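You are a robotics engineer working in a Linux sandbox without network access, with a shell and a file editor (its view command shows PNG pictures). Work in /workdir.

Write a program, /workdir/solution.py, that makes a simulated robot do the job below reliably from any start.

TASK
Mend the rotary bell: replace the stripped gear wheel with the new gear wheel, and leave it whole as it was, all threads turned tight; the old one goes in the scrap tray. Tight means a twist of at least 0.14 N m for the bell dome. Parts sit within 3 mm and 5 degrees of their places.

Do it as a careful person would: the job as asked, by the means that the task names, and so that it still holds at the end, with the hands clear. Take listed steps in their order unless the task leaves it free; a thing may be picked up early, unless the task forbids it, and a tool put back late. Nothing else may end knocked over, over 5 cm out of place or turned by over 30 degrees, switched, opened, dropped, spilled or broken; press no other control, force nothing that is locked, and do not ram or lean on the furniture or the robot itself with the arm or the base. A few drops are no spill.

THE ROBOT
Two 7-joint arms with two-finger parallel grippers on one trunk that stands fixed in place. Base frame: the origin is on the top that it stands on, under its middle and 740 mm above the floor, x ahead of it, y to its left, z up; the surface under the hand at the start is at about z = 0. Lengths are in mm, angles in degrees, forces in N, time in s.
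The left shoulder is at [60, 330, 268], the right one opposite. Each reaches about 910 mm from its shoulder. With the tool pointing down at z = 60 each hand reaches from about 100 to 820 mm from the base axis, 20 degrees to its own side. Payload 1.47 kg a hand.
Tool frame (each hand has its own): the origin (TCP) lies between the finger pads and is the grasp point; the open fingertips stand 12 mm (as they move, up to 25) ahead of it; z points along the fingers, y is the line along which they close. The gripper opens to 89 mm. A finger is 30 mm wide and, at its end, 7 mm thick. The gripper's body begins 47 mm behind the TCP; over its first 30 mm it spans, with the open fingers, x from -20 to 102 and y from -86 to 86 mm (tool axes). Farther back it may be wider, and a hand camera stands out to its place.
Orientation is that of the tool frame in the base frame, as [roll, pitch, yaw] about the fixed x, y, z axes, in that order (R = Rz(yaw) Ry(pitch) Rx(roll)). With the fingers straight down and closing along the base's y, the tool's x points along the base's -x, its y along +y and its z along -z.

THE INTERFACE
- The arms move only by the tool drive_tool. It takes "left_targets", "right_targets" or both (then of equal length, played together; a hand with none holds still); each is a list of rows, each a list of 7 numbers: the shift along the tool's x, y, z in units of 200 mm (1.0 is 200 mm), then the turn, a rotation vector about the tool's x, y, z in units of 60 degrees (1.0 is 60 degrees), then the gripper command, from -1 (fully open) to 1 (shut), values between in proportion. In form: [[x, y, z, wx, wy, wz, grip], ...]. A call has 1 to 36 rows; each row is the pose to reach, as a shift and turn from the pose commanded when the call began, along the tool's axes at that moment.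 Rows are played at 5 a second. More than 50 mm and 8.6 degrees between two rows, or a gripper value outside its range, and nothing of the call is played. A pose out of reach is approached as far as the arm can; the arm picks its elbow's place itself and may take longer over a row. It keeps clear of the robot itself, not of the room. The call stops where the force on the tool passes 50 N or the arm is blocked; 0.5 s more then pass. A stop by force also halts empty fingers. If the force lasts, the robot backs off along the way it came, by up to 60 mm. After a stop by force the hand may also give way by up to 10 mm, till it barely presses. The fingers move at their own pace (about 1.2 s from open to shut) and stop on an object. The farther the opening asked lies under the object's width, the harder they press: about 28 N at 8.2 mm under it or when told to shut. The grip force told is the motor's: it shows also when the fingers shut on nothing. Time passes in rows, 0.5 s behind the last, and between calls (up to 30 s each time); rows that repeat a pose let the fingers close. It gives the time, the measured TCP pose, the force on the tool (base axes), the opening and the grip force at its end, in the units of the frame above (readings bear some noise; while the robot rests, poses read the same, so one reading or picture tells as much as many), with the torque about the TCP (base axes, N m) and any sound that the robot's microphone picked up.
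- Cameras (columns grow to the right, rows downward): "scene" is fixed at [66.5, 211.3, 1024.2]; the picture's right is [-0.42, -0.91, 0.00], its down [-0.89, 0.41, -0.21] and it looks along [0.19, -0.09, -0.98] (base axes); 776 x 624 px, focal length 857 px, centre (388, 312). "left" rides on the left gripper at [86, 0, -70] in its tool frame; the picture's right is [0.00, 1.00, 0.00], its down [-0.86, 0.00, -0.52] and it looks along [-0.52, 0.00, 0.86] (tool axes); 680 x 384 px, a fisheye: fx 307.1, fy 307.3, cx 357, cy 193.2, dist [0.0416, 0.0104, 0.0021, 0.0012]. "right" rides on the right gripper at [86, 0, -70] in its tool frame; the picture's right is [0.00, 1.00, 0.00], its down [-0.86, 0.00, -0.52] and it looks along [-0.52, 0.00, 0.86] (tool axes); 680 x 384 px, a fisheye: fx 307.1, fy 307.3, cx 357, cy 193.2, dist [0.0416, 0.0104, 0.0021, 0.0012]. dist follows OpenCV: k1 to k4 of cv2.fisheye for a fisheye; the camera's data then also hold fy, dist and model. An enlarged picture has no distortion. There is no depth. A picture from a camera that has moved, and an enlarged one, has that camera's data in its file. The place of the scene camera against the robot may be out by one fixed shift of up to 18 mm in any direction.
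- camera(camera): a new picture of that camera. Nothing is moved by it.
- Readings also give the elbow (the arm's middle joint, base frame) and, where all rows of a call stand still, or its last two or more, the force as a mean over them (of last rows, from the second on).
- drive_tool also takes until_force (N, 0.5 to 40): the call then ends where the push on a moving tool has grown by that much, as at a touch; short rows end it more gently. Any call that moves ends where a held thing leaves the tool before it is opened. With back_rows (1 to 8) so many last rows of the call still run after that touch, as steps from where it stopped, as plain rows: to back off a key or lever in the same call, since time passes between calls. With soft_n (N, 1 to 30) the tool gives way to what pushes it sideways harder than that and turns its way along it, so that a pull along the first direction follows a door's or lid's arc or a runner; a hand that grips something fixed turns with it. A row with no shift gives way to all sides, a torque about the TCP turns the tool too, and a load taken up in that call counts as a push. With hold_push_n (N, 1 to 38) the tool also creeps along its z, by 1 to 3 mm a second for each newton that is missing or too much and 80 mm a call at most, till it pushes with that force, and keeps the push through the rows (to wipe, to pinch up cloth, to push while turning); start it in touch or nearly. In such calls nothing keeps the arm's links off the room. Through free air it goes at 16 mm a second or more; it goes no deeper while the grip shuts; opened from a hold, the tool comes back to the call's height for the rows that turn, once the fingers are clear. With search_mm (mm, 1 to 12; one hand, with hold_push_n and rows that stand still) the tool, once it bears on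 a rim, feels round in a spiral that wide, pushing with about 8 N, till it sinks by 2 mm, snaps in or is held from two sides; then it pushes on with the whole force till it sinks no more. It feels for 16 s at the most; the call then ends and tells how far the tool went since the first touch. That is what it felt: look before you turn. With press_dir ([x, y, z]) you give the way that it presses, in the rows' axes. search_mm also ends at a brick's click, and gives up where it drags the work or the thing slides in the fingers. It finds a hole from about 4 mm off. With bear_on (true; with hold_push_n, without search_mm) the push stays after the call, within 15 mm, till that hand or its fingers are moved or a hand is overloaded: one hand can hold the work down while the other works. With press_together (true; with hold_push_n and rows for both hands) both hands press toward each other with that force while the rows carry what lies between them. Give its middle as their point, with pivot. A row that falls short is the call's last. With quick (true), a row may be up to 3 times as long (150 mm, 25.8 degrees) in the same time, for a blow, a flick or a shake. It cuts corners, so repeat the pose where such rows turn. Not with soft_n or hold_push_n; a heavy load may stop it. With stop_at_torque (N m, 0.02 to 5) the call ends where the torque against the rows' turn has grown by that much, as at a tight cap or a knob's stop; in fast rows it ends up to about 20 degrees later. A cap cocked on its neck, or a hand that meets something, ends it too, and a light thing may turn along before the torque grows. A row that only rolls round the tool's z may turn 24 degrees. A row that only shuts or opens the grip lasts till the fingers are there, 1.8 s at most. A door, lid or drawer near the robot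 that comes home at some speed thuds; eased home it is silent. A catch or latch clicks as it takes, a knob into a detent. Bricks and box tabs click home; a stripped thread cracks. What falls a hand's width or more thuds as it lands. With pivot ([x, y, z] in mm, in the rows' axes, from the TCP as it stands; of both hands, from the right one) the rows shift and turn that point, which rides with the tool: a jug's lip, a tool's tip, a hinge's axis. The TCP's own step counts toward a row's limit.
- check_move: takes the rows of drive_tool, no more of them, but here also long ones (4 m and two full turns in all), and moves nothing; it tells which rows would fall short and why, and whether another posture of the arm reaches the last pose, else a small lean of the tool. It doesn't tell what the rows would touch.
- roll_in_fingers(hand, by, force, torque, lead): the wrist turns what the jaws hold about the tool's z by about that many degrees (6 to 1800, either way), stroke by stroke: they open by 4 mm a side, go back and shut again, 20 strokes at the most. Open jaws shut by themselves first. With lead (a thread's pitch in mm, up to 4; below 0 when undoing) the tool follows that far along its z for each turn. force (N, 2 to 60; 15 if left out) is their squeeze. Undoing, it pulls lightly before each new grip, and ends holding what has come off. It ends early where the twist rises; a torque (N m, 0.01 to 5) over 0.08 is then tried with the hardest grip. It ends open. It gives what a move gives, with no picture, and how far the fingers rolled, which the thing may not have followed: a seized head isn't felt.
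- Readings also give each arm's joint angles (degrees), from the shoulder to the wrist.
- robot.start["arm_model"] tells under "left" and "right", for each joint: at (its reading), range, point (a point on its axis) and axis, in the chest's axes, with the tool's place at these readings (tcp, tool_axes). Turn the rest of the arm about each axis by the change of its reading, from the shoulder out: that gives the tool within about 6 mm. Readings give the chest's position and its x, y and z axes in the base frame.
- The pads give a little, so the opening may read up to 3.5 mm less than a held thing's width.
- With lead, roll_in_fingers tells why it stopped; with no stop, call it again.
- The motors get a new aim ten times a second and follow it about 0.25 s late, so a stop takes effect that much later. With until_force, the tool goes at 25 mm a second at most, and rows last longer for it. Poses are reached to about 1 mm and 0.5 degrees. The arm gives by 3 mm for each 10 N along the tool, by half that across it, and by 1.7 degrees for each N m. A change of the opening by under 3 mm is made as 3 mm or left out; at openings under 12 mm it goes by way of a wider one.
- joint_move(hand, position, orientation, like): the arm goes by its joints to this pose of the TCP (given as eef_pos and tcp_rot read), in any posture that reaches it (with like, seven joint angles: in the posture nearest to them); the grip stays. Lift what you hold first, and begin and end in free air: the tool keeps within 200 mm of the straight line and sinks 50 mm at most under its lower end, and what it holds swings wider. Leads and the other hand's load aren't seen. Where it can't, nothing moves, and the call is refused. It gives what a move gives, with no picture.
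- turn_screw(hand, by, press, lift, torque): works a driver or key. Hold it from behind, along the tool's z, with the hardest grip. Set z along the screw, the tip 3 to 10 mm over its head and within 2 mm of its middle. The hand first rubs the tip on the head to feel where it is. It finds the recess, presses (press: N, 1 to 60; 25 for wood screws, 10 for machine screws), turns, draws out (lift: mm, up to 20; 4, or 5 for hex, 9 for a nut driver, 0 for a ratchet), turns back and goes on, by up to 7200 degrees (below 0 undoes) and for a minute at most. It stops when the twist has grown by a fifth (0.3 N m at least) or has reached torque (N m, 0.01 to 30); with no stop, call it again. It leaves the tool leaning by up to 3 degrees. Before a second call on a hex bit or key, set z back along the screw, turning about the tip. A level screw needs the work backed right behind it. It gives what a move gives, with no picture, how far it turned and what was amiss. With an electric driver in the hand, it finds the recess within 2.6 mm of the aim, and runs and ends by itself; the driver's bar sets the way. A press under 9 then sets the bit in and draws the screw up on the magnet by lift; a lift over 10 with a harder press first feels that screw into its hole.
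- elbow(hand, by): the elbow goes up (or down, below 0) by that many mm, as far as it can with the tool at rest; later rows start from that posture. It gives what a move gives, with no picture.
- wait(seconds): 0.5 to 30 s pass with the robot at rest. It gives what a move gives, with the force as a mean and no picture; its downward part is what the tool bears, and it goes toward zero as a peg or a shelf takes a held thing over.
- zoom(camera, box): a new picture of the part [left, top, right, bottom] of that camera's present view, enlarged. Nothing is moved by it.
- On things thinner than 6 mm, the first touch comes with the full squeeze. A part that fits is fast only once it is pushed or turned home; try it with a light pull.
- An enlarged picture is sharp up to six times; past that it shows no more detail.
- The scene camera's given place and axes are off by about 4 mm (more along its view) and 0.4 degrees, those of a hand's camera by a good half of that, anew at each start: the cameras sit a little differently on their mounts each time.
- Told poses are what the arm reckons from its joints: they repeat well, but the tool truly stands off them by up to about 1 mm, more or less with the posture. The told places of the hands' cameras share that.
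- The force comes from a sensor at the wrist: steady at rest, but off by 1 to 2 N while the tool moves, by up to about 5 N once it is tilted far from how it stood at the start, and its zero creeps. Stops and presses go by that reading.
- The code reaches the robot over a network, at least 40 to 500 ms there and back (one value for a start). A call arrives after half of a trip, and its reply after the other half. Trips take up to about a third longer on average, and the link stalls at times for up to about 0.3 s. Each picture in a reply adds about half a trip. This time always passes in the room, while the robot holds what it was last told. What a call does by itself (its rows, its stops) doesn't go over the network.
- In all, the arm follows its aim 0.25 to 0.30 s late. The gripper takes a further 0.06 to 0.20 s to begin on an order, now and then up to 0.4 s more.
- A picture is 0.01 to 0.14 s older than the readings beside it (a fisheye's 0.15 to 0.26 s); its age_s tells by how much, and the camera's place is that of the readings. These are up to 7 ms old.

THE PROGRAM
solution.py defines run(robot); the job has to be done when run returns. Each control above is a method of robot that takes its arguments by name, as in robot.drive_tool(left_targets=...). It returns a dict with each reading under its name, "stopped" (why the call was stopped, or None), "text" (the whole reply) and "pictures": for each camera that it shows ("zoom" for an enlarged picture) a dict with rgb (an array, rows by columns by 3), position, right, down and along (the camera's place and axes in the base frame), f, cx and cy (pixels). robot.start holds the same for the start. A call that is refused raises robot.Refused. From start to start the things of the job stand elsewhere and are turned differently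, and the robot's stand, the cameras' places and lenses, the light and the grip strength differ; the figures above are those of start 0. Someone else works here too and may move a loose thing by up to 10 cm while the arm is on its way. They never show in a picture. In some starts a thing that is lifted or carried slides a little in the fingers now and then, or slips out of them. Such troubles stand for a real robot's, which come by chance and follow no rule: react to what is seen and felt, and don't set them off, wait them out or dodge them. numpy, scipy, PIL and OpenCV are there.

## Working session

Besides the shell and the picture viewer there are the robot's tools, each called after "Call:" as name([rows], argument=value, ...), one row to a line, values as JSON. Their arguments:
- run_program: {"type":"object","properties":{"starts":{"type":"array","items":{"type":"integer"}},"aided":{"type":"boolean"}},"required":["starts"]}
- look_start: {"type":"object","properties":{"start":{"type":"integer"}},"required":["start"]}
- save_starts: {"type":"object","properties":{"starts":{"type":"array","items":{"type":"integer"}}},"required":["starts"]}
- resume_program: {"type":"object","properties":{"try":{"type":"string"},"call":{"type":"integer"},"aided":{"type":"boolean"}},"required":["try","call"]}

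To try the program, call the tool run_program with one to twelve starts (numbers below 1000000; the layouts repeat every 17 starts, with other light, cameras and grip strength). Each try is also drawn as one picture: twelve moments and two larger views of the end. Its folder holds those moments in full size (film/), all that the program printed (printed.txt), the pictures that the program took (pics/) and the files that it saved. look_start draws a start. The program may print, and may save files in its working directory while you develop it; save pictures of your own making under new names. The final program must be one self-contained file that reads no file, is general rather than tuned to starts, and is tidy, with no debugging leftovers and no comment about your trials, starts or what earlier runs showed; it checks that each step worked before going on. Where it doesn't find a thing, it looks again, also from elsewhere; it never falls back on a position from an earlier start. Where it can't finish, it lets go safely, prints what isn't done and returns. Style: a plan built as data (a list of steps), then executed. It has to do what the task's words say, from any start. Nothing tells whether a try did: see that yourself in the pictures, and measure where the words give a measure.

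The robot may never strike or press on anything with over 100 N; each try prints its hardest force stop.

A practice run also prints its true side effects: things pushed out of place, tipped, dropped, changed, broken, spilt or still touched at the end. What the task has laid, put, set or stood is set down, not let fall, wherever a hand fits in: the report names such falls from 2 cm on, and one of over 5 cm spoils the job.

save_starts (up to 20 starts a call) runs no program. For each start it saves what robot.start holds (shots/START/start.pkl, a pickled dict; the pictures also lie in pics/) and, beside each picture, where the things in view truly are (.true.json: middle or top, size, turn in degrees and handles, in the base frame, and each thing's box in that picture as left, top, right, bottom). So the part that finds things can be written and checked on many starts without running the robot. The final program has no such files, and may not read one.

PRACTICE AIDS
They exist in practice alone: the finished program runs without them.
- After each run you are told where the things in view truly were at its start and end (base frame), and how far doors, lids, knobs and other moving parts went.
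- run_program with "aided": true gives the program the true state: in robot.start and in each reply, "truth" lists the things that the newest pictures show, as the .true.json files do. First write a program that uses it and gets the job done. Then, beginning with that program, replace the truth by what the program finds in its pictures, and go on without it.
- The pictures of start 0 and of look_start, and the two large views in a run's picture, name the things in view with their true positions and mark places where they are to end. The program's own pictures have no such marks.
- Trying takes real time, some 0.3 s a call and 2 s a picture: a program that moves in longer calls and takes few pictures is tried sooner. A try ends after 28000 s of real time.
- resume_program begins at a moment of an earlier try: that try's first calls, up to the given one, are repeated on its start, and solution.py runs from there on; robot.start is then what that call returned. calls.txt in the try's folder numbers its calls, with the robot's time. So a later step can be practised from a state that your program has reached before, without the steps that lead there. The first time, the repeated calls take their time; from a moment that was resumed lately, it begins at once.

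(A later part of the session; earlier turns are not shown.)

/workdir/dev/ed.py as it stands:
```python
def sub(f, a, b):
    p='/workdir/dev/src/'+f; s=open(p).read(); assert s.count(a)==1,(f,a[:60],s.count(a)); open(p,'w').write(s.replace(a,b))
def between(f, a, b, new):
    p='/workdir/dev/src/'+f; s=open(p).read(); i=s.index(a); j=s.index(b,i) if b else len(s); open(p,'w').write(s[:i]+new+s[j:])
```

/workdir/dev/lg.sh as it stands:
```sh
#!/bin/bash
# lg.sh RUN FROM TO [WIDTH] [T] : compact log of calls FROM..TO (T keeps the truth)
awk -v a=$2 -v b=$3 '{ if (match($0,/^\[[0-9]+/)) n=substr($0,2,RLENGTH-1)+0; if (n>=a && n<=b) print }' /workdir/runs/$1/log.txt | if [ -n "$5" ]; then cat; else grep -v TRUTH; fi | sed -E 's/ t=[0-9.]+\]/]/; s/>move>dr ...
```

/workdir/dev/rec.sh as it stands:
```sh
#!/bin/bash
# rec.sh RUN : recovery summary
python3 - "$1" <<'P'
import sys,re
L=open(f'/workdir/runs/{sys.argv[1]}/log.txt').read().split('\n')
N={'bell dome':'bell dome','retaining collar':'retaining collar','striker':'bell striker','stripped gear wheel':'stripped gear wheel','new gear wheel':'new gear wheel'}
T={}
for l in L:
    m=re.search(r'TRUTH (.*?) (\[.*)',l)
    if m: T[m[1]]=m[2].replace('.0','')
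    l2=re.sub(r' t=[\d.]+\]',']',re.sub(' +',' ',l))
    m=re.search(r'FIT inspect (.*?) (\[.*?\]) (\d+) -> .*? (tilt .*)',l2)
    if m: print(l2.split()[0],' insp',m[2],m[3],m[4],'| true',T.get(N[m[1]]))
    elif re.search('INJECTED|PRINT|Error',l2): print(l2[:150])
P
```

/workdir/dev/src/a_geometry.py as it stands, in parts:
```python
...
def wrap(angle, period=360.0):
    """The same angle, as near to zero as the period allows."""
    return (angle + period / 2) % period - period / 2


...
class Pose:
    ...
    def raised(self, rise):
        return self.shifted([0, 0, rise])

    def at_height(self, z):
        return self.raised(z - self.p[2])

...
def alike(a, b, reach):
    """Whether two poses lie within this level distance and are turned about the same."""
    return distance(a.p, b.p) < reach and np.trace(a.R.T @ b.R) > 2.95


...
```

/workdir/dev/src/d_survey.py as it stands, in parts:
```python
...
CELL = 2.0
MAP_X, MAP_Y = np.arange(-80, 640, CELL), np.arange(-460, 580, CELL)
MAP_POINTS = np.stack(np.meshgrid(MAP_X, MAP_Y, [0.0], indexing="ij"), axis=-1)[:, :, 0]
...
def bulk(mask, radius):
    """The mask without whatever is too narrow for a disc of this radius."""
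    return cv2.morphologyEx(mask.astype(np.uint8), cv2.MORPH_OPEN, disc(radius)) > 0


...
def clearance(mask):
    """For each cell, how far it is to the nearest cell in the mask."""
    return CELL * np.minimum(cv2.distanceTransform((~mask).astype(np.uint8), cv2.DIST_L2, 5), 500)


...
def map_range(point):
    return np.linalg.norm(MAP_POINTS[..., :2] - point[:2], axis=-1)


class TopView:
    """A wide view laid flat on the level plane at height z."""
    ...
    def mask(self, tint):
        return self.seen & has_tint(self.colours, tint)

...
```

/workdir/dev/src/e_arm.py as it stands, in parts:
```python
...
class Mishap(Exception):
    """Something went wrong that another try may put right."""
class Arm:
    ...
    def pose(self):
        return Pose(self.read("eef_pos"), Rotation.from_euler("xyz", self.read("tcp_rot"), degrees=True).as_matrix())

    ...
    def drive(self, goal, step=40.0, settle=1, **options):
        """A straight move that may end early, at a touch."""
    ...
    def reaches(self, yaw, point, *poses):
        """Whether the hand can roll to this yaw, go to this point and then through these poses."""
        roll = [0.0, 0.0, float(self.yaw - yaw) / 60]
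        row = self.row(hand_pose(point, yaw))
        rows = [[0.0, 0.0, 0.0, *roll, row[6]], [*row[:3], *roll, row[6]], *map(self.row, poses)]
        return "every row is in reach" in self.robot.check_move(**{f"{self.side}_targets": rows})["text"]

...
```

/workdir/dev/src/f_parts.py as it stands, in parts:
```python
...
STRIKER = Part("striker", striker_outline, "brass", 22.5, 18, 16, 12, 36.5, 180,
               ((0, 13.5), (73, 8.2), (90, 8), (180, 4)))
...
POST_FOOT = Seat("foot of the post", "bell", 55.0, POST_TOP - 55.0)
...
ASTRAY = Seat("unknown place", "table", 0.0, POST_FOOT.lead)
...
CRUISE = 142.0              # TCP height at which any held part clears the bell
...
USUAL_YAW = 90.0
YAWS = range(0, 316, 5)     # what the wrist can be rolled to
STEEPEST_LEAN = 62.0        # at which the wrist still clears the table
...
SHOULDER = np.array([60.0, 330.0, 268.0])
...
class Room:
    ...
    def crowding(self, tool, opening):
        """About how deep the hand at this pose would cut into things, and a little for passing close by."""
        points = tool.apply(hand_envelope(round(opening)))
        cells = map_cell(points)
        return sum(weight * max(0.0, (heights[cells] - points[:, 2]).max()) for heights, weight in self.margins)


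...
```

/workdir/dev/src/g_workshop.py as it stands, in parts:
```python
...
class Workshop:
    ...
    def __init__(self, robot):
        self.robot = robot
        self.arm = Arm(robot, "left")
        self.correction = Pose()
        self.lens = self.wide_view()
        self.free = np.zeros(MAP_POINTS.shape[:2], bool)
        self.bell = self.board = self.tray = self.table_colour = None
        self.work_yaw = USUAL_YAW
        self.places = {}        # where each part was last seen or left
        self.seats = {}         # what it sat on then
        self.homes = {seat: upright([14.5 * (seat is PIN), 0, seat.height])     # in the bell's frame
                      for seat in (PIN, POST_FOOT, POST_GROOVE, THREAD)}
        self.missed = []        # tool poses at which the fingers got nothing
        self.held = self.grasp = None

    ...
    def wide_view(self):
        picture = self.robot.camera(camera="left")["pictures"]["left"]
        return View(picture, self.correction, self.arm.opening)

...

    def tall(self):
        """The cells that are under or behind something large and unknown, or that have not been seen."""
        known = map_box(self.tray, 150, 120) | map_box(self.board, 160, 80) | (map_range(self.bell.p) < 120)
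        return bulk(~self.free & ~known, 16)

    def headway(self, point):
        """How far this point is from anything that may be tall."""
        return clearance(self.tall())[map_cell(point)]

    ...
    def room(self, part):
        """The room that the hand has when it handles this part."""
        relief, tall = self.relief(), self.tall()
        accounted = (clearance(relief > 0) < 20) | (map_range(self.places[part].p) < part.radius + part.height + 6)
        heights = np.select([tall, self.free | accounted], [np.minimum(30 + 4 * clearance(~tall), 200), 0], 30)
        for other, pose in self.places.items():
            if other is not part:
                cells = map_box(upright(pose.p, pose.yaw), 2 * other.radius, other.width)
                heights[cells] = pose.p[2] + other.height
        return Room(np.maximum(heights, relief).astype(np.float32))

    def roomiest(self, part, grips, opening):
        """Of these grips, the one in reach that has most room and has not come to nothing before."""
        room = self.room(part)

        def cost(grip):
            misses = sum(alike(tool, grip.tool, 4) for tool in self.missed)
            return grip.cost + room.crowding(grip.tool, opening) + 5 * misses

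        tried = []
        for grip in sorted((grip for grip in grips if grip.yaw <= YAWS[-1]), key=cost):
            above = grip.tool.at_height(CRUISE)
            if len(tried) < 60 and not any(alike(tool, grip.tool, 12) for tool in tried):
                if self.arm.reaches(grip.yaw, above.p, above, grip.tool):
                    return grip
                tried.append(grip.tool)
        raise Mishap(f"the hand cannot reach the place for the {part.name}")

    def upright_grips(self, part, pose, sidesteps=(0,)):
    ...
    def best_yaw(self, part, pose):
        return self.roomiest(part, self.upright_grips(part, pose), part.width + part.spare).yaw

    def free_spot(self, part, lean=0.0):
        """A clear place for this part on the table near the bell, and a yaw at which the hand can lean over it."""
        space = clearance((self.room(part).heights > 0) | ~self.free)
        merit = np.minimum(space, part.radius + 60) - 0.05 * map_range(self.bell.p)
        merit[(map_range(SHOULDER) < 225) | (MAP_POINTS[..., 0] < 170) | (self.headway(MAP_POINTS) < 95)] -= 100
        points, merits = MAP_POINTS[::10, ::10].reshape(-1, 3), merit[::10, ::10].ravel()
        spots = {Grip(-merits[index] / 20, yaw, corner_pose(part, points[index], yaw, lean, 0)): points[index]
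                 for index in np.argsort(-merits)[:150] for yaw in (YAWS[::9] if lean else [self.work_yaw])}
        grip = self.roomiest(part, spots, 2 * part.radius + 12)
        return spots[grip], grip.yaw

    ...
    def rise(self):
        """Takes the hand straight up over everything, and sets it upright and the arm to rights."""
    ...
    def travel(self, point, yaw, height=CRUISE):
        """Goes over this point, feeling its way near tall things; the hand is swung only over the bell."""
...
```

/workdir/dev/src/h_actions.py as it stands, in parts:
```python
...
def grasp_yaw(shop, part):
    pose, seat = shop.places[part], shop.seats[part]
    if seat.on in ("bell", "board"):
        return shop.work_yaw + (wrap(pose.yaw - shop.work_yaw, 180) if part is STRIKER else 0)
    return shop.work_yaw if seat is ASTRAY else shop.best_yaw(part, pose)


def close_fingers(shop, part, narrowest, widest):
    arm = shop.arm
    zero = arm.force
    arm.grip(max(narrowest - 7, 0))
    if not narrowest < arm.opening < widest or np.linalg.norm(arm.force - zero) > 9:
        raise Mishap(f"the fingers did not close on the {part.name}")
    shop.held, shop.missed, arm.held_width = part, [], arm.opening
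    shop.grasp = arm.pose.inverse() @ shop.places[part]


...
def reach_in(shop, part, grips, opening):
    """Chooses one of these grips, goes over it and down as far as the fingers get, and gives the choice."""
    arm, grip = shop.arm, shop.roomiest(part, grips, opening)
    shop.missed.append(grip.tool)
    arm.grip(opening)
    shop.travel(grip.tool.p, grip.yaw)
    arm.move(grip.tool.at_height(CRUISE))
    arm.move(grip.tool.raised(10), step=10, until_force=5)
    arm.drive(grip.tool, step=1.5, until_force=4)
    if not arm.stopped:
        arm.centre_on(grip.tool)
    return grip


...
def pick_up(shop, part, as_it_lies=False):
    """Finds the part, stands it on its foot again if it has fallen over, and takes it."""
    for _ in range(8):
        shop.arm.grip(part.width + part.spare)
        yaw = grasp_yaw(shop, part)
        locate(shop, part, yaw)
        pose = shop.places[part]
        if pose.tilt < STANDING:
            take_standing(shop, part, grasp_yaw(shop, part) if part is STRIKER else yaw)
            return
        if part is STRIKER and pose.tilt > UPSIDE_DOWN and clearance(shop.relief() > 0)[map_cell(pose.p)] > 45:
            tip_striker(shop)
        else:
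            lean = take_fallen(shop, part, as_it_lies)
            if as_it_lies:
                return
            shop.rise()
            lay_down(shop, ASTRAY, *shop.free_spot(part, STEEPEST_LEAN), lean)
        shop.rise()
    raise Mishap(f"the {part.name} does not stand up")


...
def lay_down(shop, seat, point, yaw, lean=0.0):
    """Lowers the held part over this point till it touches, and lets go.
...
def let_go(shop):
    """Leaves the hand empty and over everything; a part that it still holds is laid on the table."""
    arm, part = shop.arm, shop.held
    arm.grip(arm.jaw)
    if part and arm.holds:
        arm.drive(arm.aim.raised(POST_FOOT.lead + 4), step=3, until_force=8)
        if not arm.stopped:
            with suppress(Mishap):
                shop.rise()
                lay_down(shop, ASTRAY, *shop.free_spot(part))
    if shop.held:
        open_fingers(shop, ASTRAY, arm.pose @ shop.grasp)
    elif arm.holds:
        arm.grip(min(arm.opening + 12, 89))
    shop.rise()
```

View /workdir/runs/047_start57/film.png

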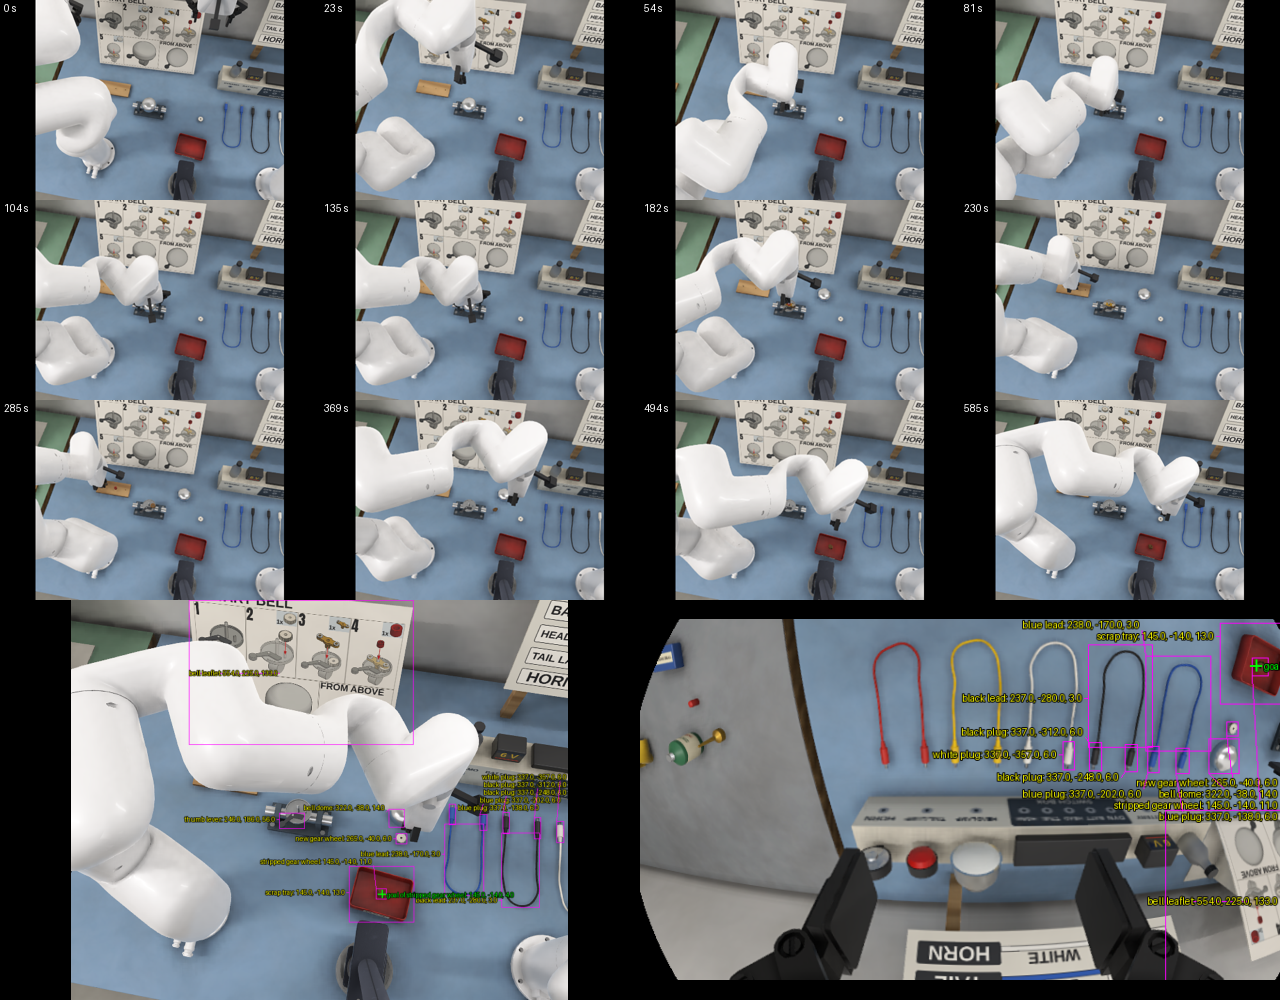

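```bash
cd /workdir; grep "TRUTH bell dome" runs/047_start57/log.txt | sed -E 's/ +/ /g' | awk '{print}' | sed -n '1,60p' | tail -12; dev/rec.sh 047_start57 | cut -c1-150 | head -8; dev/lg.sh 047_start57 183 240 170 | grep -vE "check|FIT" | cut -c1-150 | awk 'NR>12' | head -50
```

```text
[81 t=155.1] TRUTH bell dome [360.0, 40.0, 131.0] -139.0 1
[82 t=156.5] TRUTH bell dome [360.0, 40.0, 131.0] -140.0 1
[83 t=161.9] TRUTH bell dome [360.0, 40.0, 25.0] -140.0 1
[84 t=165.0] TRUTH bell dome [360.0, 40.0, 15.0] -139.0 1
[85 t=166.6] TRUTH bell dome [360.0, 40.0, 14.0] -139.0 0
[215 t=413.1] TRUTH bell dome [318.0, -36.0, 14.0] -139.0 0
[256 t=505.7] TRUTH bell dome [318.0, -37.0, 14.0] -139.0 0
[257 t=507.1] TRUTH bell dome [319.0, -37.0, 14.0] -139.0 0
[277 t=536.9] TRUTH bell dome [320.0, -37.0, 14.0] -138.0 0
[289 t=555.5] TRUTH bell dome [320.0, -38.0, 14.0] -138.0 0
[297 t=566.8] TRUTH bell dome [321.0, -38.0, 14.0] -138.0 0
[307 t=581.5] TRUTH bell dome [322.0, -38.0, 14.0] -138.0 0
[182] INJECTED stripped gear wheel
[183] PRINT put the stripped gear wheel in the scrap tray: the part slipped out of the fingers
[197]  insp [229. 28. 0.] 14 tilt 129.9 mid [212.2 13.5 5. ] like 0.00 score 0.09 22s | true [287, 66, 7] -61 48
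[208]  insp [288. 66. 0.] 12 tilt 48.9 mid [286.8 65.7 7.3] like 0.60 score 0.43 17s | true [287, 66, 7] -61 48
[247]  insp [141. -10. 4.] 14 tilt 48.5 mid [144.6 -14. 11.7] like 0.64 score 0.49 20s | true [145, -14, 11] -143 48
[257] PRINT fit the new gear wheel: the hand did not get to [265. -40. 31.]: stopped in row 2 (left hand): the force on the tool changed by as much as
[267] PRINT fit the new gear wheel: the hand did not get to [266. -40. 31.]: stopped in row 2 (left hand): the force on the tool changed by as much as
[277] PRINT fit the new gear wheel: the hand did not get to [265. -40. 31.]: stopped in row 2 (left hand): the force on the tool changed by as much as
[201] travel>mv>_follow2 6 pos [288.2, 116.2, 142.3] yaw -90.1 F [-0.2, 0.4, -0.1] Tz 0.02 op 60.5 0.1 J [35, -24, 8, 155, 5, 49, -51]
[204] travel>mv>_follow2 5 pos [198.0, 65.9, 141.8] yaw -90.1 F [0.0, 0.5, 0.0] Tz 0.02 op 60.5 0.1 J [44, -29, 19, 158, 12, 50, -37]
[207] travel>mv>_follow2 7 pos [378.5, 66.5, 141.9] yaw -90.1 F [-0.3, 0.4, -0.2] Tz 0.02 op 60.5 0.0 J [31, -4, 8, 136, 1, 47, -51]
[210] take_fallen>reach_in>grip>_follow2 1 pos [378.3, 66.5, 141.9] yaw -90.1 F [-0.2, 0.4, -0.1] Tz 0.02 op 32.5 0.1 J [31, -4, 8, 136, 0, 48, -51]
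[211] travel>mv>_follow2 5 pos [267.3, 169.5, 142.3] yaw -90.1 F [-0.2, 0.4, 0.0] Tz 0.01 op 32.5 0.1 J [32, -37, 6, 164, 4, 53, -55]
[212] reach_in>travel>swing>_follow2 8 pos [267.3, 169.9, 142.4] yaw 59.1 F [-0.5, 0.5, 0.2] Tz 0.01 op 32.5 0.2 J [3, -44, 36, 162, 28, 59, 74]
[213] travel>mv>_follow2 5 pos [282.4, 57.5, 141.6] yaw 58.9 F [-0.1, 0.4, -0.1] Tz 0.02 op 32.5 0.0 J [-2, -25, 52, 147, 26, 52, 89]
[214] reach_in>mv>_follow2 2 pos [282.6, 57.5, 141.9] yaw 58.9 F [-0.2, 0.4, 0.0] Tz 0.02 op 32.5 0.1 J [-2, -25, 52, 147, 26, 52, 89]
[215] reach_in>mv>_follow2 12 {uf 5} pos [283.0, 58.1, 40.9] yaw 58.9 F [-0.2, 0.5, -0.1] Tz 0.01 op 32.5 0.0 J [-24, 2, 74, 153, -5, 26, 114]
[216] take_fallen>reach_in>drive>_follow2 8 {uf 4} pos [282.6, 57.6, 30.7] yaw 58.6 F [-0.2, 0.5, 0.1] Tz 0.02 op 32.5 0.1 J [-20, 7, 68, 153, -16, 25
[217] take_fallen>close_fingers>grip>_follow2 1 pos [282.6, 57.6, 30.7] yaw 58.6 F [-0.2, 0.5, 0.1] Tz 0.02 op 19.6 27.8 J [-20, 7, 68, 153, -16, 25, 
[218] take_fallen>mv>_follow2 11 pos [297.7, 72.6, 49.2] yaw 58.5 F [-0.2, 0.5, 0.0] Tz 0.01 op 19.6 27.8 J [-25, -4, 73, 153, 9, 28, 99]
[219] rise>mv>_follow2 6 pos [297.8, 72.3, 142.0] yaw 58.5 F [-0.2, 0.3, -0.1] Tz 0.02 op 19.6 27.5 J [-8, -26, 54, 147, 27, 52, 84]
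[220] travel>mv>_follow2 4 pos [267.8, 169.4, 142.1] yaw 58.5 F [-0.3, 0.2, -0.1] Tz 0.02 op 19.6 27.9 J [1, -45, 38, 162, 30, 60, 72]
[221] find_tray>travel>swing>_follow2 8 pos [268.1, 169.6, 141.9] yaw -89.7 F [-0.2, 0.5, -0.1] Tz 0.01 op 19.6 28.1 J [30, -37, 8, 164, 6, 53, -57]
[222] travel>mv>_follow2 7 pos [218.9, -4.0, 189.8] yaw -89.8 F [-0.1, 0.5, -0.1] Tz 0.0 op 19.6 27.7 J [38, -18, 25, 140, 9, 57, -33]
[223] scrap>find_tray>wide_view camera
[225] travel>mv>_follow2 6 pos [268.4, 170.1, 190.0] yaw -90.2 F [-0.1, 0.4, -0.1] Tz 0.0 op 19.6 28.3 J [31, -41, 6, 158, 4, 63, -56]
[226] lay_down>travel>swing>_follow2 4 pos [268.8, 170.2, 189.6] yaw -25.1 F [-0.2, 0.4, 0.0] Tz 0.01 op 19.6 27.6 J [17, -43, 19, 158, 14, 65, 0]
[227] travel>mv>_follow2 8 pos [135.9, -10.2, 142.1] yaw -24.9 F [-0.3, 0.5, 0.1] Tz 0.0 op 19.6 28.0 J [24, -26, 53, 148, 26, 52, 32]
[228] lay_down>mv>_follow2 2 pos [136.7, -8.7, 142.0] yaw -24.8 F [-0.2, 0.4, 0.2] Tz 0.0 op 19.6 28.0 J [24, -26, 52, 148, 26, 52, 32]
[229] lay_down>mv>_follow2 9 {uf 6} pos [136.3, -9.7, 46.1] yaw -25.4 F [-0.3, 0.5, 0.0] Tz 0.01 op 19.6 28.4 J [8, -4, 70, 154, 7, 27, 47]
[230] scrap>lay_down>drive>_follow2 17 {uf 3} pos [135.8, -9.6, 34.2] yaw -25.3 F [-0.4, 0.5, 0.5] Tz 0.02 op 19.6 27.3 ['stopped in row 11: TOUCH'] J
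[231] lay_down>open_fingers>grip>_follow2 1 pos [135.8, -9.6, 34.2] yaw -24.8 F [-0.1, 0.4, 0.2] Tz 0.02 op 31.1 0.0 J [4, 4, 72, 154, -9, 25, 59]
[232] open_fingers>mv>_follow2 4 pos [135.9, -9.7, 46.3] yaw -24.8 F [-0.3, 0.6, -0.2] Tz 0.01 op 31.1 0.1 J [4, -4, 75, 154, 9, 27, 46]
[233] rise>mv>_follow2 6 pos [136.1, -9.5, 141.8] yaw -24.8 F [-0.1, 0.4, 0.0] Tz 0.02 op 31.1 0.1 J [23, -27, 54, 148, 28, 52, 31]
[234] travel>mv>_follow2 3 pos [141.5, -10.6, 141.5] yaw -25.3 F [-0.2, 0.5, 0.0] Tz 0.02 op 31.1 0.0 J [21, -27, 55, 148, 28, 52, 29]
[236] locate>search>grip>_follow2 1 pos [141.4, -10.5, 141.3] yaw -25.3 F [-0.2, 0.4, 0.1] Tz 0.02 op 60.5 0.0 J [21, -27, 55, 148, 28, 52, 29]
[238] travel>mv>_follow2 7 pos [267.7, 170.5, 141.9] yaw -25.2 F [-0.4, 0.3, -0.2] Tz 0.02 op 60.5 0.0 J [14, -40, 24, 164, 19, 55, -3]
[239] inspect>travel>swing>_follow2 4 pos [268.0, 170.1, 142.2] yaw -90.1 F [-0.1, 0.5, 0.0] Tz 0.03 op 60.5 0.0 J [27, -37, 11, 164, 9, 53, -60]
[240] travel>mv>_follow2 7 pos [140.6, 39.2, 140.9] yaw -89.8 F [-0.1, 0.5, 0.1] Tz 0.03 op 60.5 0.1 J [42, -31, 34, 157, 21, 52, -32]
```

```bash
cd /workdir; dev/rec.sh 047_start56 | cut -c1-150 | awk '!/like 0.00|like 0.1|like 0.2/' | head -40; grep -n "passed its limit" runs/047_start56/log.txt | sed -E 's/ t=[0-9.]+\]/]/; s/\[.stopped.*//' | cut -c1-170 | grep -v PRINT; dev/lg.sh 047_start56 440 462 150 | grep -v check
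```

```text
[84] INJECTED bell dome
[85] PRINT unscrew the dome and set it aside: the part slipped out of the fingers
[100]  insp [269. 70. 55.] 14 tilt 11.4 mid [266.7 67. 78.4] like 0.65 score 0.50 46s | true [266, 67, 78] 24 8
[115] PRINT unscrew the dome and set it aside: the part slipped out of the fingers
[131]  insp [436. 291. 0.] 14 tilt 179.6 mid [422.9 301.1 14.6] like 0.82 score 0.62 12s | true [422, 301, 14] -85 180
[170]  insp [519. 340. 0.] 14 tilt 0.8 mid [515.3 340.1 14. ] like 0.71 score 0.55 12s | true [514, 339, 14] -78 0
[186] PRINT unscrew the dome and set it aside: the part slipped out of the fingers
[213]  insp [448. 318. 0.] 12 tilt 2.3 mid [449.2 319.8 14.6] like 0.68 score 0.51 9s | true [448, 320, 14] -82 0
[220] PRINT unscrew the dome and set it aside: the fingers did not close on the bell dome
[244]  insp [418. 232. 0.] 12 tilt 2.0 mid [417.9 233.9 13.9] like 0.70 score 0.53 9s | true [416, 234, 14] -82 0
[419] INJECTED striker
[420] PRINT put the striker back: the part slipped out of the fingers
[445]  insp [294. 282. 0.] 12 tilt 73.2 mid [292.4 284.3 6.9] like 0.65 score 0.52 12s | true [291, 284, 7] -87 73
[460] PRINT put the striker back: the hand did not get to [612. 340. 142.]: stopped in row 10 (left hand): the force on the tool passed its limit at 5
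[616] PRINT put the striker back: the striker is nowhere to be seen
[761] PRINT put the striker back: the striker is nowhere to be seen
[906] PRINT put the striker back: the striker is nowhere to be seen
[1051] PRINT put the striker back: the striker is nowhere to be seen
[1052] PRINT Not done: put the striker back; put the collar back; snap the collar home; start the dome on its thread; turn the dome tight; take the ha
642:[460] travel>move>drive>_follow2 11  pos [592.0, 335.9, 141.8] rot [179.9, -0.1, -0.3] F [-1.8, -0.1, -1.0] Tz 0.0 op 43.9 24.7 
675:[482] travel>move>drive>_follow2 7  pos [623.3, 391.4, 141.6] rot [-179.9, 0.1, -90.3] F [-1.6, -0.8, -1.4] Tz -0.03 op 59.8 0.0 
833:[627] travel>move>drive>_follow2 7  pos [623.1, 392.3, 141.9] rot [179.9, 0.1, -90.1] F [-2.3, -0.9, -0.1] Tz -0.04 op 59.8 0.0 
991:[772] travel>move>drive>_follow2 7  pos [623.6, 393.7, 142.7] rot [-179.7, -0.2, -89.9] F [-5.3, 0.7, 2.3] Tz 0.0 op 59.8 0.0 
1149:[917] travel>move>drive>_follow2 7  pos [622.9, 393.0, 142.3] rot [179.8, 0.2, -90.1] F [-1.3, -0.4, -0.3] Tz 0.0 op 59.8 0.1 
[441] travel>mv>_follow2 5 pos [204.4, 282.1, 141.6] yaw -89.9 F [-0.5, -0.1, -0.4] Tz 0.0 op 59.8 0.0 J [39, -81, -22, 178, -22, 83, -52]
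[444] travel>mv>_follow2 7 pos [384.8, 281.8, 142.7] yaw -90.0 F [-0.6, -0.2, -0.1] Tz -0.01 op 59.8 0.0 J [53, -29, -44, 152, -25, 52, -61]
[445] FIT inspect striker [294. 282. 0.] 12 -> [283.76 284.1 4.31] yaw 93.1 tilt 73.2 mid [292.4 284.3 6.9] like 0.65 score 0.52 12s
[447] take_fallen>reach_in>grip>_follow2 1 pos [384.6, 281.8, 142.7] yaw -90.0 F [-0.4, -0.1, -0.1] Tz -0.01 op 56.8 0.1 J [53, -29, -44, 152, -25, 52
[448] travel>mv>_follow2 8 pos [268.2, 69.6, 142.3] yaw -90.1 F [-0.2, 0.0, -0.3] Tz -0.01 op 56.8 0.0 J [72, -21, -20, 152, -10, 48, -31]
[449] reach_in>travel>swing>_follow2 5 pos [268.7, 69.8, 142.3] yaw -1.7 F [-0.4, 0.2, -0.7] Tz -0.01 op 56.8 0.0 J [58, -20, -7, 152, -3, 48, 52]
[450] travel>mv>_follow2 8 pos [288.5, 284.7, 141.9] yaw -1.7 F [-0.6, 0.1, -0.1] Tz 0.0 op 56.8 0.1 J [35, -49, -25, 168, -22, 60, 27]
[451] reach_in>mv>_follow2 2 pos [288.6, 284.6, 142.0] yaw -1.8 F [-0.4, 0.1, -0.2] Tz -0.01 op 56.8 0.1 J [35, -49, -25, 168, -22, 60, 27]
[452] reach_in>mv>_follow2 12 {uf 5} pos [289.0, 284.4, 35.0] yaw -1.8 F [-0.3, -0.2, -0.6] Tz -0.01 op 56.8 0.0 J [35, -23, -33, 175, -28, 27, 28]
[453] take_fallen>reach_in>drive>_follow2 8 {uf 4} pos [288.4, 284.0, 25.7] yaw -1.8 F [-0.6, 0.2, -0.2] Tz 0.0 op 56.8 0.0 J [36, -20, -34, 176, -28,
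[454] reach_in>centre_on>drive>_follow2 2 pos [288.5, 284.6, 24.4] yaw -2.3 F [-0.3, 0.3, -0.5] Tz 0.0 op 56.8 0.0 J [36, -19, -35, 175, -28, 24, 26]
[455] reach_in>centre_on>drive>_follow2 2 pos [288.8, 284.5, 24.5] yaw -1.8 F [-0.1, -0.1, -0.5] Tz 0.0 op 56.8 0.0 J [36, -19, -34, 176, -28, 23, 28]
[456] take_fallen>close_fingers>grip>_follow2 1 pos [288.9, 284.5, 24.7] yaw -1.8 F [-0.3, -0.1, -0.3] Tz -0.01 op 43.9 24.5 J [36, -20, -34, 176, -28
[457] take_fallen>mv>_follow2 11 pos [289.4, 284.2, 53.2] yaw -1.8 F [-0.3, 0.2, -0.9] Tz -0.01 op 43.9 24.7 J [34, -30, -31, 175, -28, 34, 28]
[458] rise>mv>_follow2 6 pos [288.9, 285.2, 142.2] yaw -1.8 F [-0.2, 0.4, -0.7] Tz -0.03 op 43.9 23.9 J [35, -49, -26, 168, -22, 60, 27]
[460] travel>mv>_follow2 11 pos [592.0, 335.9, 141.8] yaw -0.3 F [-1.8, -0.1, -1.0] Tz 0.0 op 43.9 24.7 ['stopped in row 10: the force on the tool pas
[460] PRINT put the striker back: the hand did not get to [612. 340. 142.]: stopped in row 10 (left hand): the force on the tool passed its limit at 5
[461] let_go>grip>_follow2 1 pos [591.9, 336.2, 141.9] yaw -0.3 F [-1.6, -0.4, -1.4] Tz -0.01 op 43.9 24.5 J [38, 22, -43, 109, 19, 55, -14]
[462] let_go>drive>_follow2 13 {uf 8} pos [591.8, 336.8, 174.2] yaw -0.1 F [-4.5, 0.8, -3.0] Tz 0.03 op 43.9 24.4 J [39, 20, -44, 107, 16, 60, -12]
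```

View /workdir/runs/047_start56/film.png

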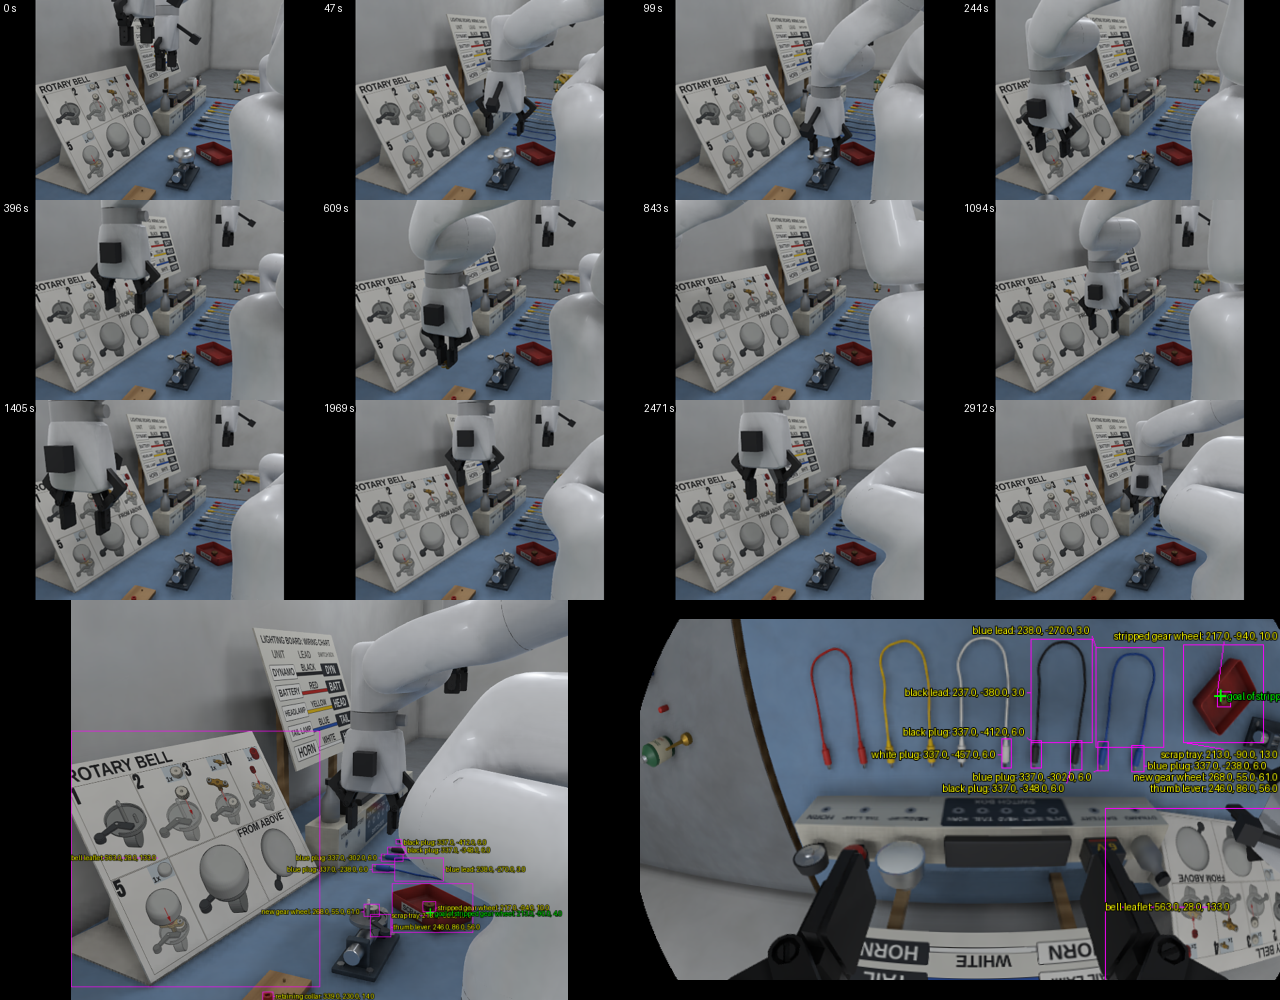

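```bash
cd /workdir; dev/rec.sh 047_start55 | cut -c1-150 | awk '!/like 0.00|like 0.1|like 0.2/' | head -24; dev/lg.sh 047_start55 181 200 175 | grep -v check; dev/lg.sh 047_start56 213 221 175 T| grep -v check
```

```text
[74] INJECTED bell dome
[75] PRINT unscrew the dome and set it aside: the part slipped out of the fingers
[90]  insp [318. 19. 55.] 14 tilt 1.9 mid [317.3 20.3 75.6] like 0.65 score 0.52 46s | true [318, 20, 76] 29 0
[144] PRINT unscrew the dome and set it aside: the part slipped out of the fingers
[159]  insp [318. 20. 55.] 14 tilt 60.8 mid [323.4 23.3 70.6] like 0.38 score 0.29 47s | true [223, -20, 14] 26 180
[170]  insp [222. -20. 0.] 12 tilt 179.3 mid [222. -19. 14.3] like 0.77 score 0.57 9s | true [223, -20, 14] 26 180
[191] PRINT unscrew the dome and set it aside: the hand did not get to [200. 134. 48.]: out of reach
[222]  insp [204. 64. 0.] 12 tilt 179.2 mid [202.3 64.5 14.2] like 0.71 score 0.52 10s | true [203, 64, 14] -60 180
[240] PRINT unscrew the dome and set it aside: the hand did not get to [200. 134. 48.]: out of reach
[333]  insp [176. -42. 0.] 12 tilt 179.2 mid [175.6 -42.8 14.6] like 0.78 score 0.59 10s | true [176, -43, 14] -22 180
[355] PRINT unscrew the dome and set it aside: the hand did not get to [200. 133. 49.]: out of reach
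[446]  insp [178. 28. 0.] 12 tilt 2.7 mid [176.1 24.2 14.2] like 0.70 score 0.55 9s | true [177, 24, 14] 157 0
[536] INJECTED striker
[537] PRINT put the striker on its peg: the part slipped out of the fingers
[552]  insp [318. 20. 55.] 14 tilt 0.9 mid [317.9 19.6 64.5] like 0.64 score 0.53 50s | true [318, 20, 64] -63 0
[594] INJECTED stripped gear wheel
[595] PRINT put the stripped gear wheel in the scrap tray: the part slipped out of the fingers
[609]  insp [318. 6. 55.] 14 tilt 0.2 mid [317.4 5.4 60.5] like 0.56 score 0.42 60s | true [318, 6, 61] -83 0
[669]  insp [-6. 78. 0.] 12 tilt 179.8 mid [-9.5 79.1 4.8] like 0.92 score 0.76 16s | true [-9, 79, 6] 147 180
[707]  insp [ 400. -161. 0.] 14 tilt 179.7 mid [ 400.4 -161. 5.1] like 0.87 score 0.70 21s | true [401, -161, 6] 79 180
[724] PRINT fit the new gear wheel: the part slipped out of the fingers
[749]  insp [182. -40. 0.] 12 tilt 90.4 mid [182.8 -41. 9.1] like 0.56 score 0.40 17s | true [183, -41, 9] 9 90
[760] PRINT fit the new gear wheel: the part slipped out of the fingers
[787]  insp [218. -24. 0.] 12 tilt 47.7 mid [215.1 -24.1 6.9] like 0.74 score 0.59 17s | true [215, -24, 7] -143 48
[181] take_fallen>mv>_follow2 11 pos [216.0, -11.9, 65.3] yaw -50.2 F [0.0, -0.5, -0.6] Tz 0.02 op 57.3 27.7 J [69, -1, 8, 168, -149, 50, 172]
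[182] rise>mv>_follow2 5 pos [216.5, -12.3, 142.2] yaw -50.1 F [0.2, -0.6, -0.3] Tz 0.01 op 57.3 27.0 J [66, -23, 6, 168, -143, 30, 159]
[183] pick_up>rise>drive>_follow2 9 pos [216.3, -12.2, 141.3] yaw -49.9 F [0.6, -0.5, -0.8] Tz 0.0 op 57.3 26.8 J [88, -11, -23, 144, -6, 48, 20]
[185] travel>mv>_follow2 4 pos [318.2, 20.2, 142.2] yaw -49.9 F [0.1, -0.6, -0.5] Tz 0.01 op 57.3 27.6 J [81, -7, -30, 138, -5, 47, 4]
[186] lay_down>travel>swing>_follow2 7 pos [317.7, 20.0, 141.9] yaw 89.6 F [0.1, -0.4, -0.3] Tz 0.01 op 57.3 27.1 J [74, -6, -23, 138, -4, 47, 143]
[187] travel>mv>_follow2 7 pos [200.0, 133.1, 141.3] yaw 90.1 F [0.3, -0.6, -0.5] Tz 0.01 op 57.3 27.1 J [69, -44, -15, 167, -13, 56, 155]
[188] lay_down>mv>_follow2 5 pos [199.7, 133.3, 142.3] yaw 89.9 F [0.2, -1.3, -0.5] Tz -0.01 op 57.3 27.0 J [72, -85, -56, 181, -48, 59, 161]
[189] lay_down>mv>_follow2 9 {uf 6} pos [200.8, 133.2, 102.1] yaw 90.1 F [-0.1, -0.8, 0.1] Tz 0.0 op 57.3 26.9 ['left hand out of reach, approached as far as the arm can: row 
[190] lay_down>mv>_follow2 6 {uf 6} pos [200.8, 133.5, 99.1] yaw 90.2 F [0.7, -1.2, -1.1] Tz -0.05 op 57.3 27.0 ['left hand out of reach, approached as far as the arm can: row
[191] lay_down>mv>_follow2 6 {uf 6} pos [202.1, 134.2, 96.8] yaw 90.2 F [0.3, -1.3, -0.3] Tz -0.01 op 57.3 27.3 ["left hand out of reach, approached as far as the arm can: row
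[191] PRINT unscrew the dome and set it aside: the hand did not get to [200. 134. 48.]: out of reach
[192] let_go>grip>_follow2 1 pos [202.1, 134.2, 96.8] yaw 90.2 F [0.1, -1.5, -0.3] Tz 0.0 op 57.3 27.3 J [79, -116, -92, 181, -86, 90, 171]
[193] let_go>drive>_follow2 13 {uf 8} pos [201.8, 134.4, 105.0] yaw 90.5 F [0.1, -0.9, 0.1] Tz -0.01 op 34.9 1.9 ['stopped in row 4: the held thing left the tool; the commande
[194] let_go>open_fingers>grip>_follow2 1 pos [201.6, 134.4, 104.7] yaw 90.5 F [0.3, -0.9, -0.1] Tz -0.02 op 52.5 0.0 J [80, -111, -86, 180, -81, 86, 171]
[195] open_fingers>mv>_follow2 4 pos [202.0, 134.9, 117.4] yaw 90.4 F [0.4, -1.3, -0.1] Tz -0.03 op 52.5 0.1 J [82, -107, -79, 180, -74, 82, 172]
[196] rise>mv>_follow2 3 pos [202.1, 134.9, 141.9] yaw 90.4 F [0.1, -1.4, -0.1] Tz -0.01 op 52.5 0.1 J [86, -105, -68, 178, -65, 81, 174]
[197] let_go>rise>drive>_follow2 5 pos [201.5, 134.1, 141.8] yaw 90.5 F [0.0, -0.5, -0.2] Tz 0.01 op 52.5 0.1 J [96, -55, -42, 165, -37, 67, 175]
[198] set_aside>pick_up>grip>_follow2 1 pos [201.5, 134.2, 141.7] yaw 90.5 F [0.3, -0.5, -0.3] Tz 0.0 op 74.2 0.0 J [96, -55, -42, 165, -37, 67, 175]
[199] locate>search>grip>_follow2 1 pos [201.5, 134.2, 141.7] yaw 90.5 F [0.3, -0.6, -0.2] Tz 0.01 op 59.5 0.1 J [96, -55, -42, 165, -37, 67, 175]
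[213] FIT inspect bell dome [448. 318. 0.] 12 -> [449.6 320.18 0.6 ] yaw -0.2 tilt 2.3 mid [449.2 319.8 14.6] like 0.68 score 0.51 9s
[215] take_standing>reach_in>grip>_follow2 1 pos [538.0, 317.3, 142.2] yaw -90.2 F [-0.4, -0.3, -0.2] Tz 0.0 op 74.8 0.1 J [60, 16, -61, 122, 17, 52, -101]
[216] travel>mv>_follow2 5 pos [449.3, 320.3, 141.8] yaw -90.0 F [0.0, 0.0, -0.3] Tz 0.0 op 74.8 0.0 J [63, -17, -61, 141, -19, 49, -74]
[217] reach_in>mv>_follow2 2 pos [449.3, 320.2, 141.7] yaw -90.0 F [0.0, 0.0, -0.3] Tz 0.01 op 74.8 0.0 J [63, -17, -61, 141, -19, 49, -74]
[218] reach_in>mv>_follow2 12 {uf 5} pos [449.8, 321.0, 34.8] yaw -90.1 F [-0.3, -0.5, -0.2] Tz -0.01 op 74.8 0.0 J [63, 15, -58, 145, 27, 30, -108]
[218] TRUTH bell dome [416.0, 234.0, 14.0] -82.0 0
[219] take_standing>reach_in>drive>_follow2 8 {uf 4} pos [449.6, 320.0, 24.4] yaw -90.1 F [-0.1, -0.2, -0.1] Tz 0.0 op 74.8 0.0 J [60, 17, -55, 144, 30, 29, -111]
[220] take_standing>close_fingers>grip>_follow2 1 pos [449.6, 320.0, 24.4] yaw -90.1 F [0.0, -0.1, -0.1] Tz 0.01 op 47.9 0.0 J [60, 18, -55, 144, 30, 29, -110]
[220] PRINT unscrew the dome and set it aside: the fingers did not close on the bell dome
[221] let_go>grip>_follow2 1 pos [449.6, 320.0, 24.4] yaw -90.1 F [0.0, -0.1, -0.1] Tz 0.01 op 47.9 0.2 J [60, 18, -55, 144, 30, 29, -110]
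```

```bash
cd /workdir; cp -r dev/src dev/old/src_v6; cat > /tmp/e.py <<'E'
import sys; sys.path.insert(0,'/workdir/dev')
from ed import *
sub('d_survey.py','np.arange(-80, 640, CELL)','np.arange(-80, 740, CELL)')
sub('g_workshop.py','''        self.free = np.zeros(MAP_POINTS.shape[:2], bool)
''','''        self.free, self.clutter = np.zeros((2, *MAP_POINTS.shape[:2]), bool)
''')
sub('g_workshop.py','''        self.missed = []        # tool poses at which the fingers got nothing
''','''        self.tried = []         # the tool poses chosen since the fingers last got hold of something
''')
sub('g_workshop.py','''    def tall(self):
''','''    def look_round(self, point):
        """Goes over this point and notes what now lies round it, since things may have been moved."""
        self.travel(point, USUAL_YAW)
        top = TopView(self.wide_view(), 0)
        self.clutter = bulk(top.seen & ~top.mask("table"), 4) & (map_range(point) < 90)

    def tall(self):
''')
sub('g_workshop.py','''        heights = np.select([tall, self.free | accounted], [np.minimum(30 + 4 * clearance(~tall), 200), 0], 30)
''','''        bare = self.free & ~self.clutter | accounted
        heights = np.select([tall, bare], [np.minimum(30 + 4 * clearance(~tall), 200), 0], 30)
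''')
between('g_workshop.py','''        def cost(grip):''','''        raise Mishap(f"the hand cannot reach the place''','''        def cost(grip):
            misses = sum(alike(tool, grip.tool, 4) for tool in self.tried)
            return grip.cost + room.crowding(grip.tool, opening) + 5 * misses

        too_far = []
        for grip in sorted((grip for grip in grips if grip.yaw <= YAWS[-1]), key=cost):
            above = grip.tool.at_height(CRUISE)
            if len(too_far) < 60 and not any(alike(tool, grip.tool, 12) for tool in too_far):
                if self.arm.reaches(grip.yaw, above.p, above, grip.tool):
                    self.tried.append(grip.tool)
                    return grip
                too_far.append(grip.tool)
''')
sub('g_workshop.py','''        merit[(map_range(SHOULDER) < 225) | (MAP_POINTS[..., 0] < 170) | (self.headway(MAP_POINTS) < 95)] -= 100
''','''        merit[(map_range(SHOULDER) < 225) | (MAP_POINTS[..., 0] < 170) | (MAP_POINTS[..., 0] > 470)
              | (self.headway(MAP_POINTS) < 95)] -= 100
''')
sub('h_actions.py','shop.held, shop.missed, arm.held_width','shop.held, shop.tried, arm.held_width')
sub('h_actions.py','''    shop.missed.append(grip.tool)
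''','')
sub('h_actions.py','''        return shop.work_yaw + (wrap(pose.yaw - shop.work_yaw, 180) if part is STRIKER else 0)
    return shop.work_yaw if seat is ASTRAY else shop.best_yaw(part, pose)
''','''        return shop.work_yaw + (wrap(pose.yaw - shop.work_yaw, 180) if part is STRIKER else 0)
    if seat is ASTRAY:
        return shop.work_yaw
    shop.look_round(pose.p)
    return shop.best_yaw(part, pose)
''')
sub('h_actions.py','''    arm, grip = shop.arm, shop.roomiest(part, grips, opening)
    arm.grip(opening)
''','''    shop.look_round(shop.places[part].p)
    arm, grip = shop.arm, shop.roomiest(part, grips, opening)
    arm.grip(opening)
''')
sub('h_actions.py','*shop.free_spot(part, STEEPEST_LEAN), lean)','*shop.free_spot(part, lean or STEEPEST_LEAN), lean)')
between('h_actions.py','''    if part and arm.holds:''','''    if shop.held:
        open_fingers''','''    if part and arm.holds and arm.aim.p[2] < CRUISE - 5:
        arm.drive(arm.aim.raised(POST_FOOT.lead + 4), step=3, until_force=8)
    stuck = bool(arm.stopped)
    for _ in range(3):
        if shop.held and arm.holds and not stuck:
            with suppress(Mishap):
                shop.rise()
                lay_down(shop, ASTRAY, *shop.free_spot(part))
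''')
E
python3 /tmp/e.py; sed -n '/^def let_go/,$p' dev/src/h_actions.py
python3 dev/mkstate.py 047_start57 249 'shop.seats[NEW_GEAR] = TABLE; shop.places[DOME] = upright([360, 40, 0]); shop.free |= map_range(np.array([318, -36])) < 70; _lr = Workshop.look_round
def lr(s, p):
    _lr(s, p); _Image.fromarray(np.uint8(np.clip(np.sqrt(s.room(NEW_GEAR).heights) * 20, 0, 255))[::-1, ::-1]).save("room%d.png" % _S["n"])
Workshop.look_round = lr
attempt(shop, Step("x", pick_up, (NEW_GEAR,)))' > /tmp/x.py; echo TRIES=2 >> /tmp/x.py; dev/build.sh dev/dbg.py /tmp/x.py;  awk 'length>120' dev/sol.py
```

```text
def let_go(shop):
    """Leaves the hand empty and over everything; a part that it still holds is laid on the table."""
    arm, part = shop.arm, shop.held
    arm.grip(arm.jaw)
    if part and arm.holds and arm.aim.p[2] < CRUISE - 5:
        arm.drive(arm.aim.raised(POST_FOOT.lead + 4), step=3, until_force=8)
    stuck = bool(arm.stopped)
    for _ in range(3):
        if shop.held and arm.holds and not stuck:
            with suppress(Mishap):
                shop.rise()
                lay_down(shop, ASTRAY, *shop.free_spot(part))
    if shop.held:
        open_fingers(shop, ASTRAY, arm.pose @ shop.grasp)
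    elif arm.holds:
        arm.grip(min(arm.opening + 12, 89))
    shop.rise()
```

Call:
resume_program(try="047_start57", call=249, aided=true)

```text
start 57: the program ran to its end; ended at 537 s after 25 calls; force stops 0; side effects: bell gear is still touched; picture: runs/048_start57/film.png
truly, at the start (base frame, mm): new gear wheel middle [265.0, -40.0, 6.0], turned 26.0 degrees; bell dome middle [268.0, 170.0, 74.0], turned -90.0 degrees; bell scrap top [145.0, -14.0, 4.0], turned -96.0 degrees; bell parts board middle [338.0, 340.0, 10.0], turned -90.0 degrees; bell leaflet middle [554.0, 225.0, 133.0], turned -88.0 degrees; pedal ball race middle [278.0, 700.0, 23.0], turned -90.0 degrees; blue plug middle [337.0, -138.0, 6.0], turned 90.0 degrees; pedal ball race middle [215.0, 693.0, 23.0], turned -90.0 degrees; thumb lever middle [246.0, 186.0, 56.0], turned to -0.0 degrees (shut 0.0, open 24.0); pedal reflector middle [278.0, 770.0, 40.0], turned -90.0 degrees; blue plug middle [337.0, -202.0, 6.0], turned 90.0 degrees
truly, at the end (base frame, mm): new gear wheel middle [265.0, -39.0, 13.0], turned 26.0 degrees; bell striker middle [338.0, 382.0, 19.0], turned -90.0 degrees; retaining collar middle [338.0, 328.0, 14.0], turned -91.0 degrees; bell dome middle [318.0, -36.0, 14.0], turned -139.0 degrees; stripped gear wheel middle [145.0, -14.0, 11.0], turned -143.0 degrees; bell scrap top [145.0, -14.0, 4.0], turned -96.0 degrees; scrap tray middle [145.0, -14.0, 13.0], turned -96.0 degrees; blue plug middle [337.0, -138.0, 6.0], turned 90.0 degrees; blue lead middle [238.0, -170.0, 3.0]; blue plug middle [337.0, -202.0, 6.0], turned 90.0 degrees; black plug middle [337.0, -248.0, 6.0], turned 90.0 degrees; thumb lever middle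 [246.0, 186.0, 56.0], turned to -0.0 degrees (shut 0.0, open 24.0); black lead middle [237.0, -280.0, 3.0]; black plug middle [337.0, -312.0, 6.0], turned 90.0 degrees; white plug middle [337.0, -357.0, 6.0], turned 90.0 degrees; bell parts board middle [338.0, 338.0, 10.0], turned -90.0 degrees
truly, parts that move: thumb lever turns from 0 (shut) to 24 (open) degrees: -0 at the start, -0 to -0 on the way, -0 at the end
calls 25 t 536.3
```

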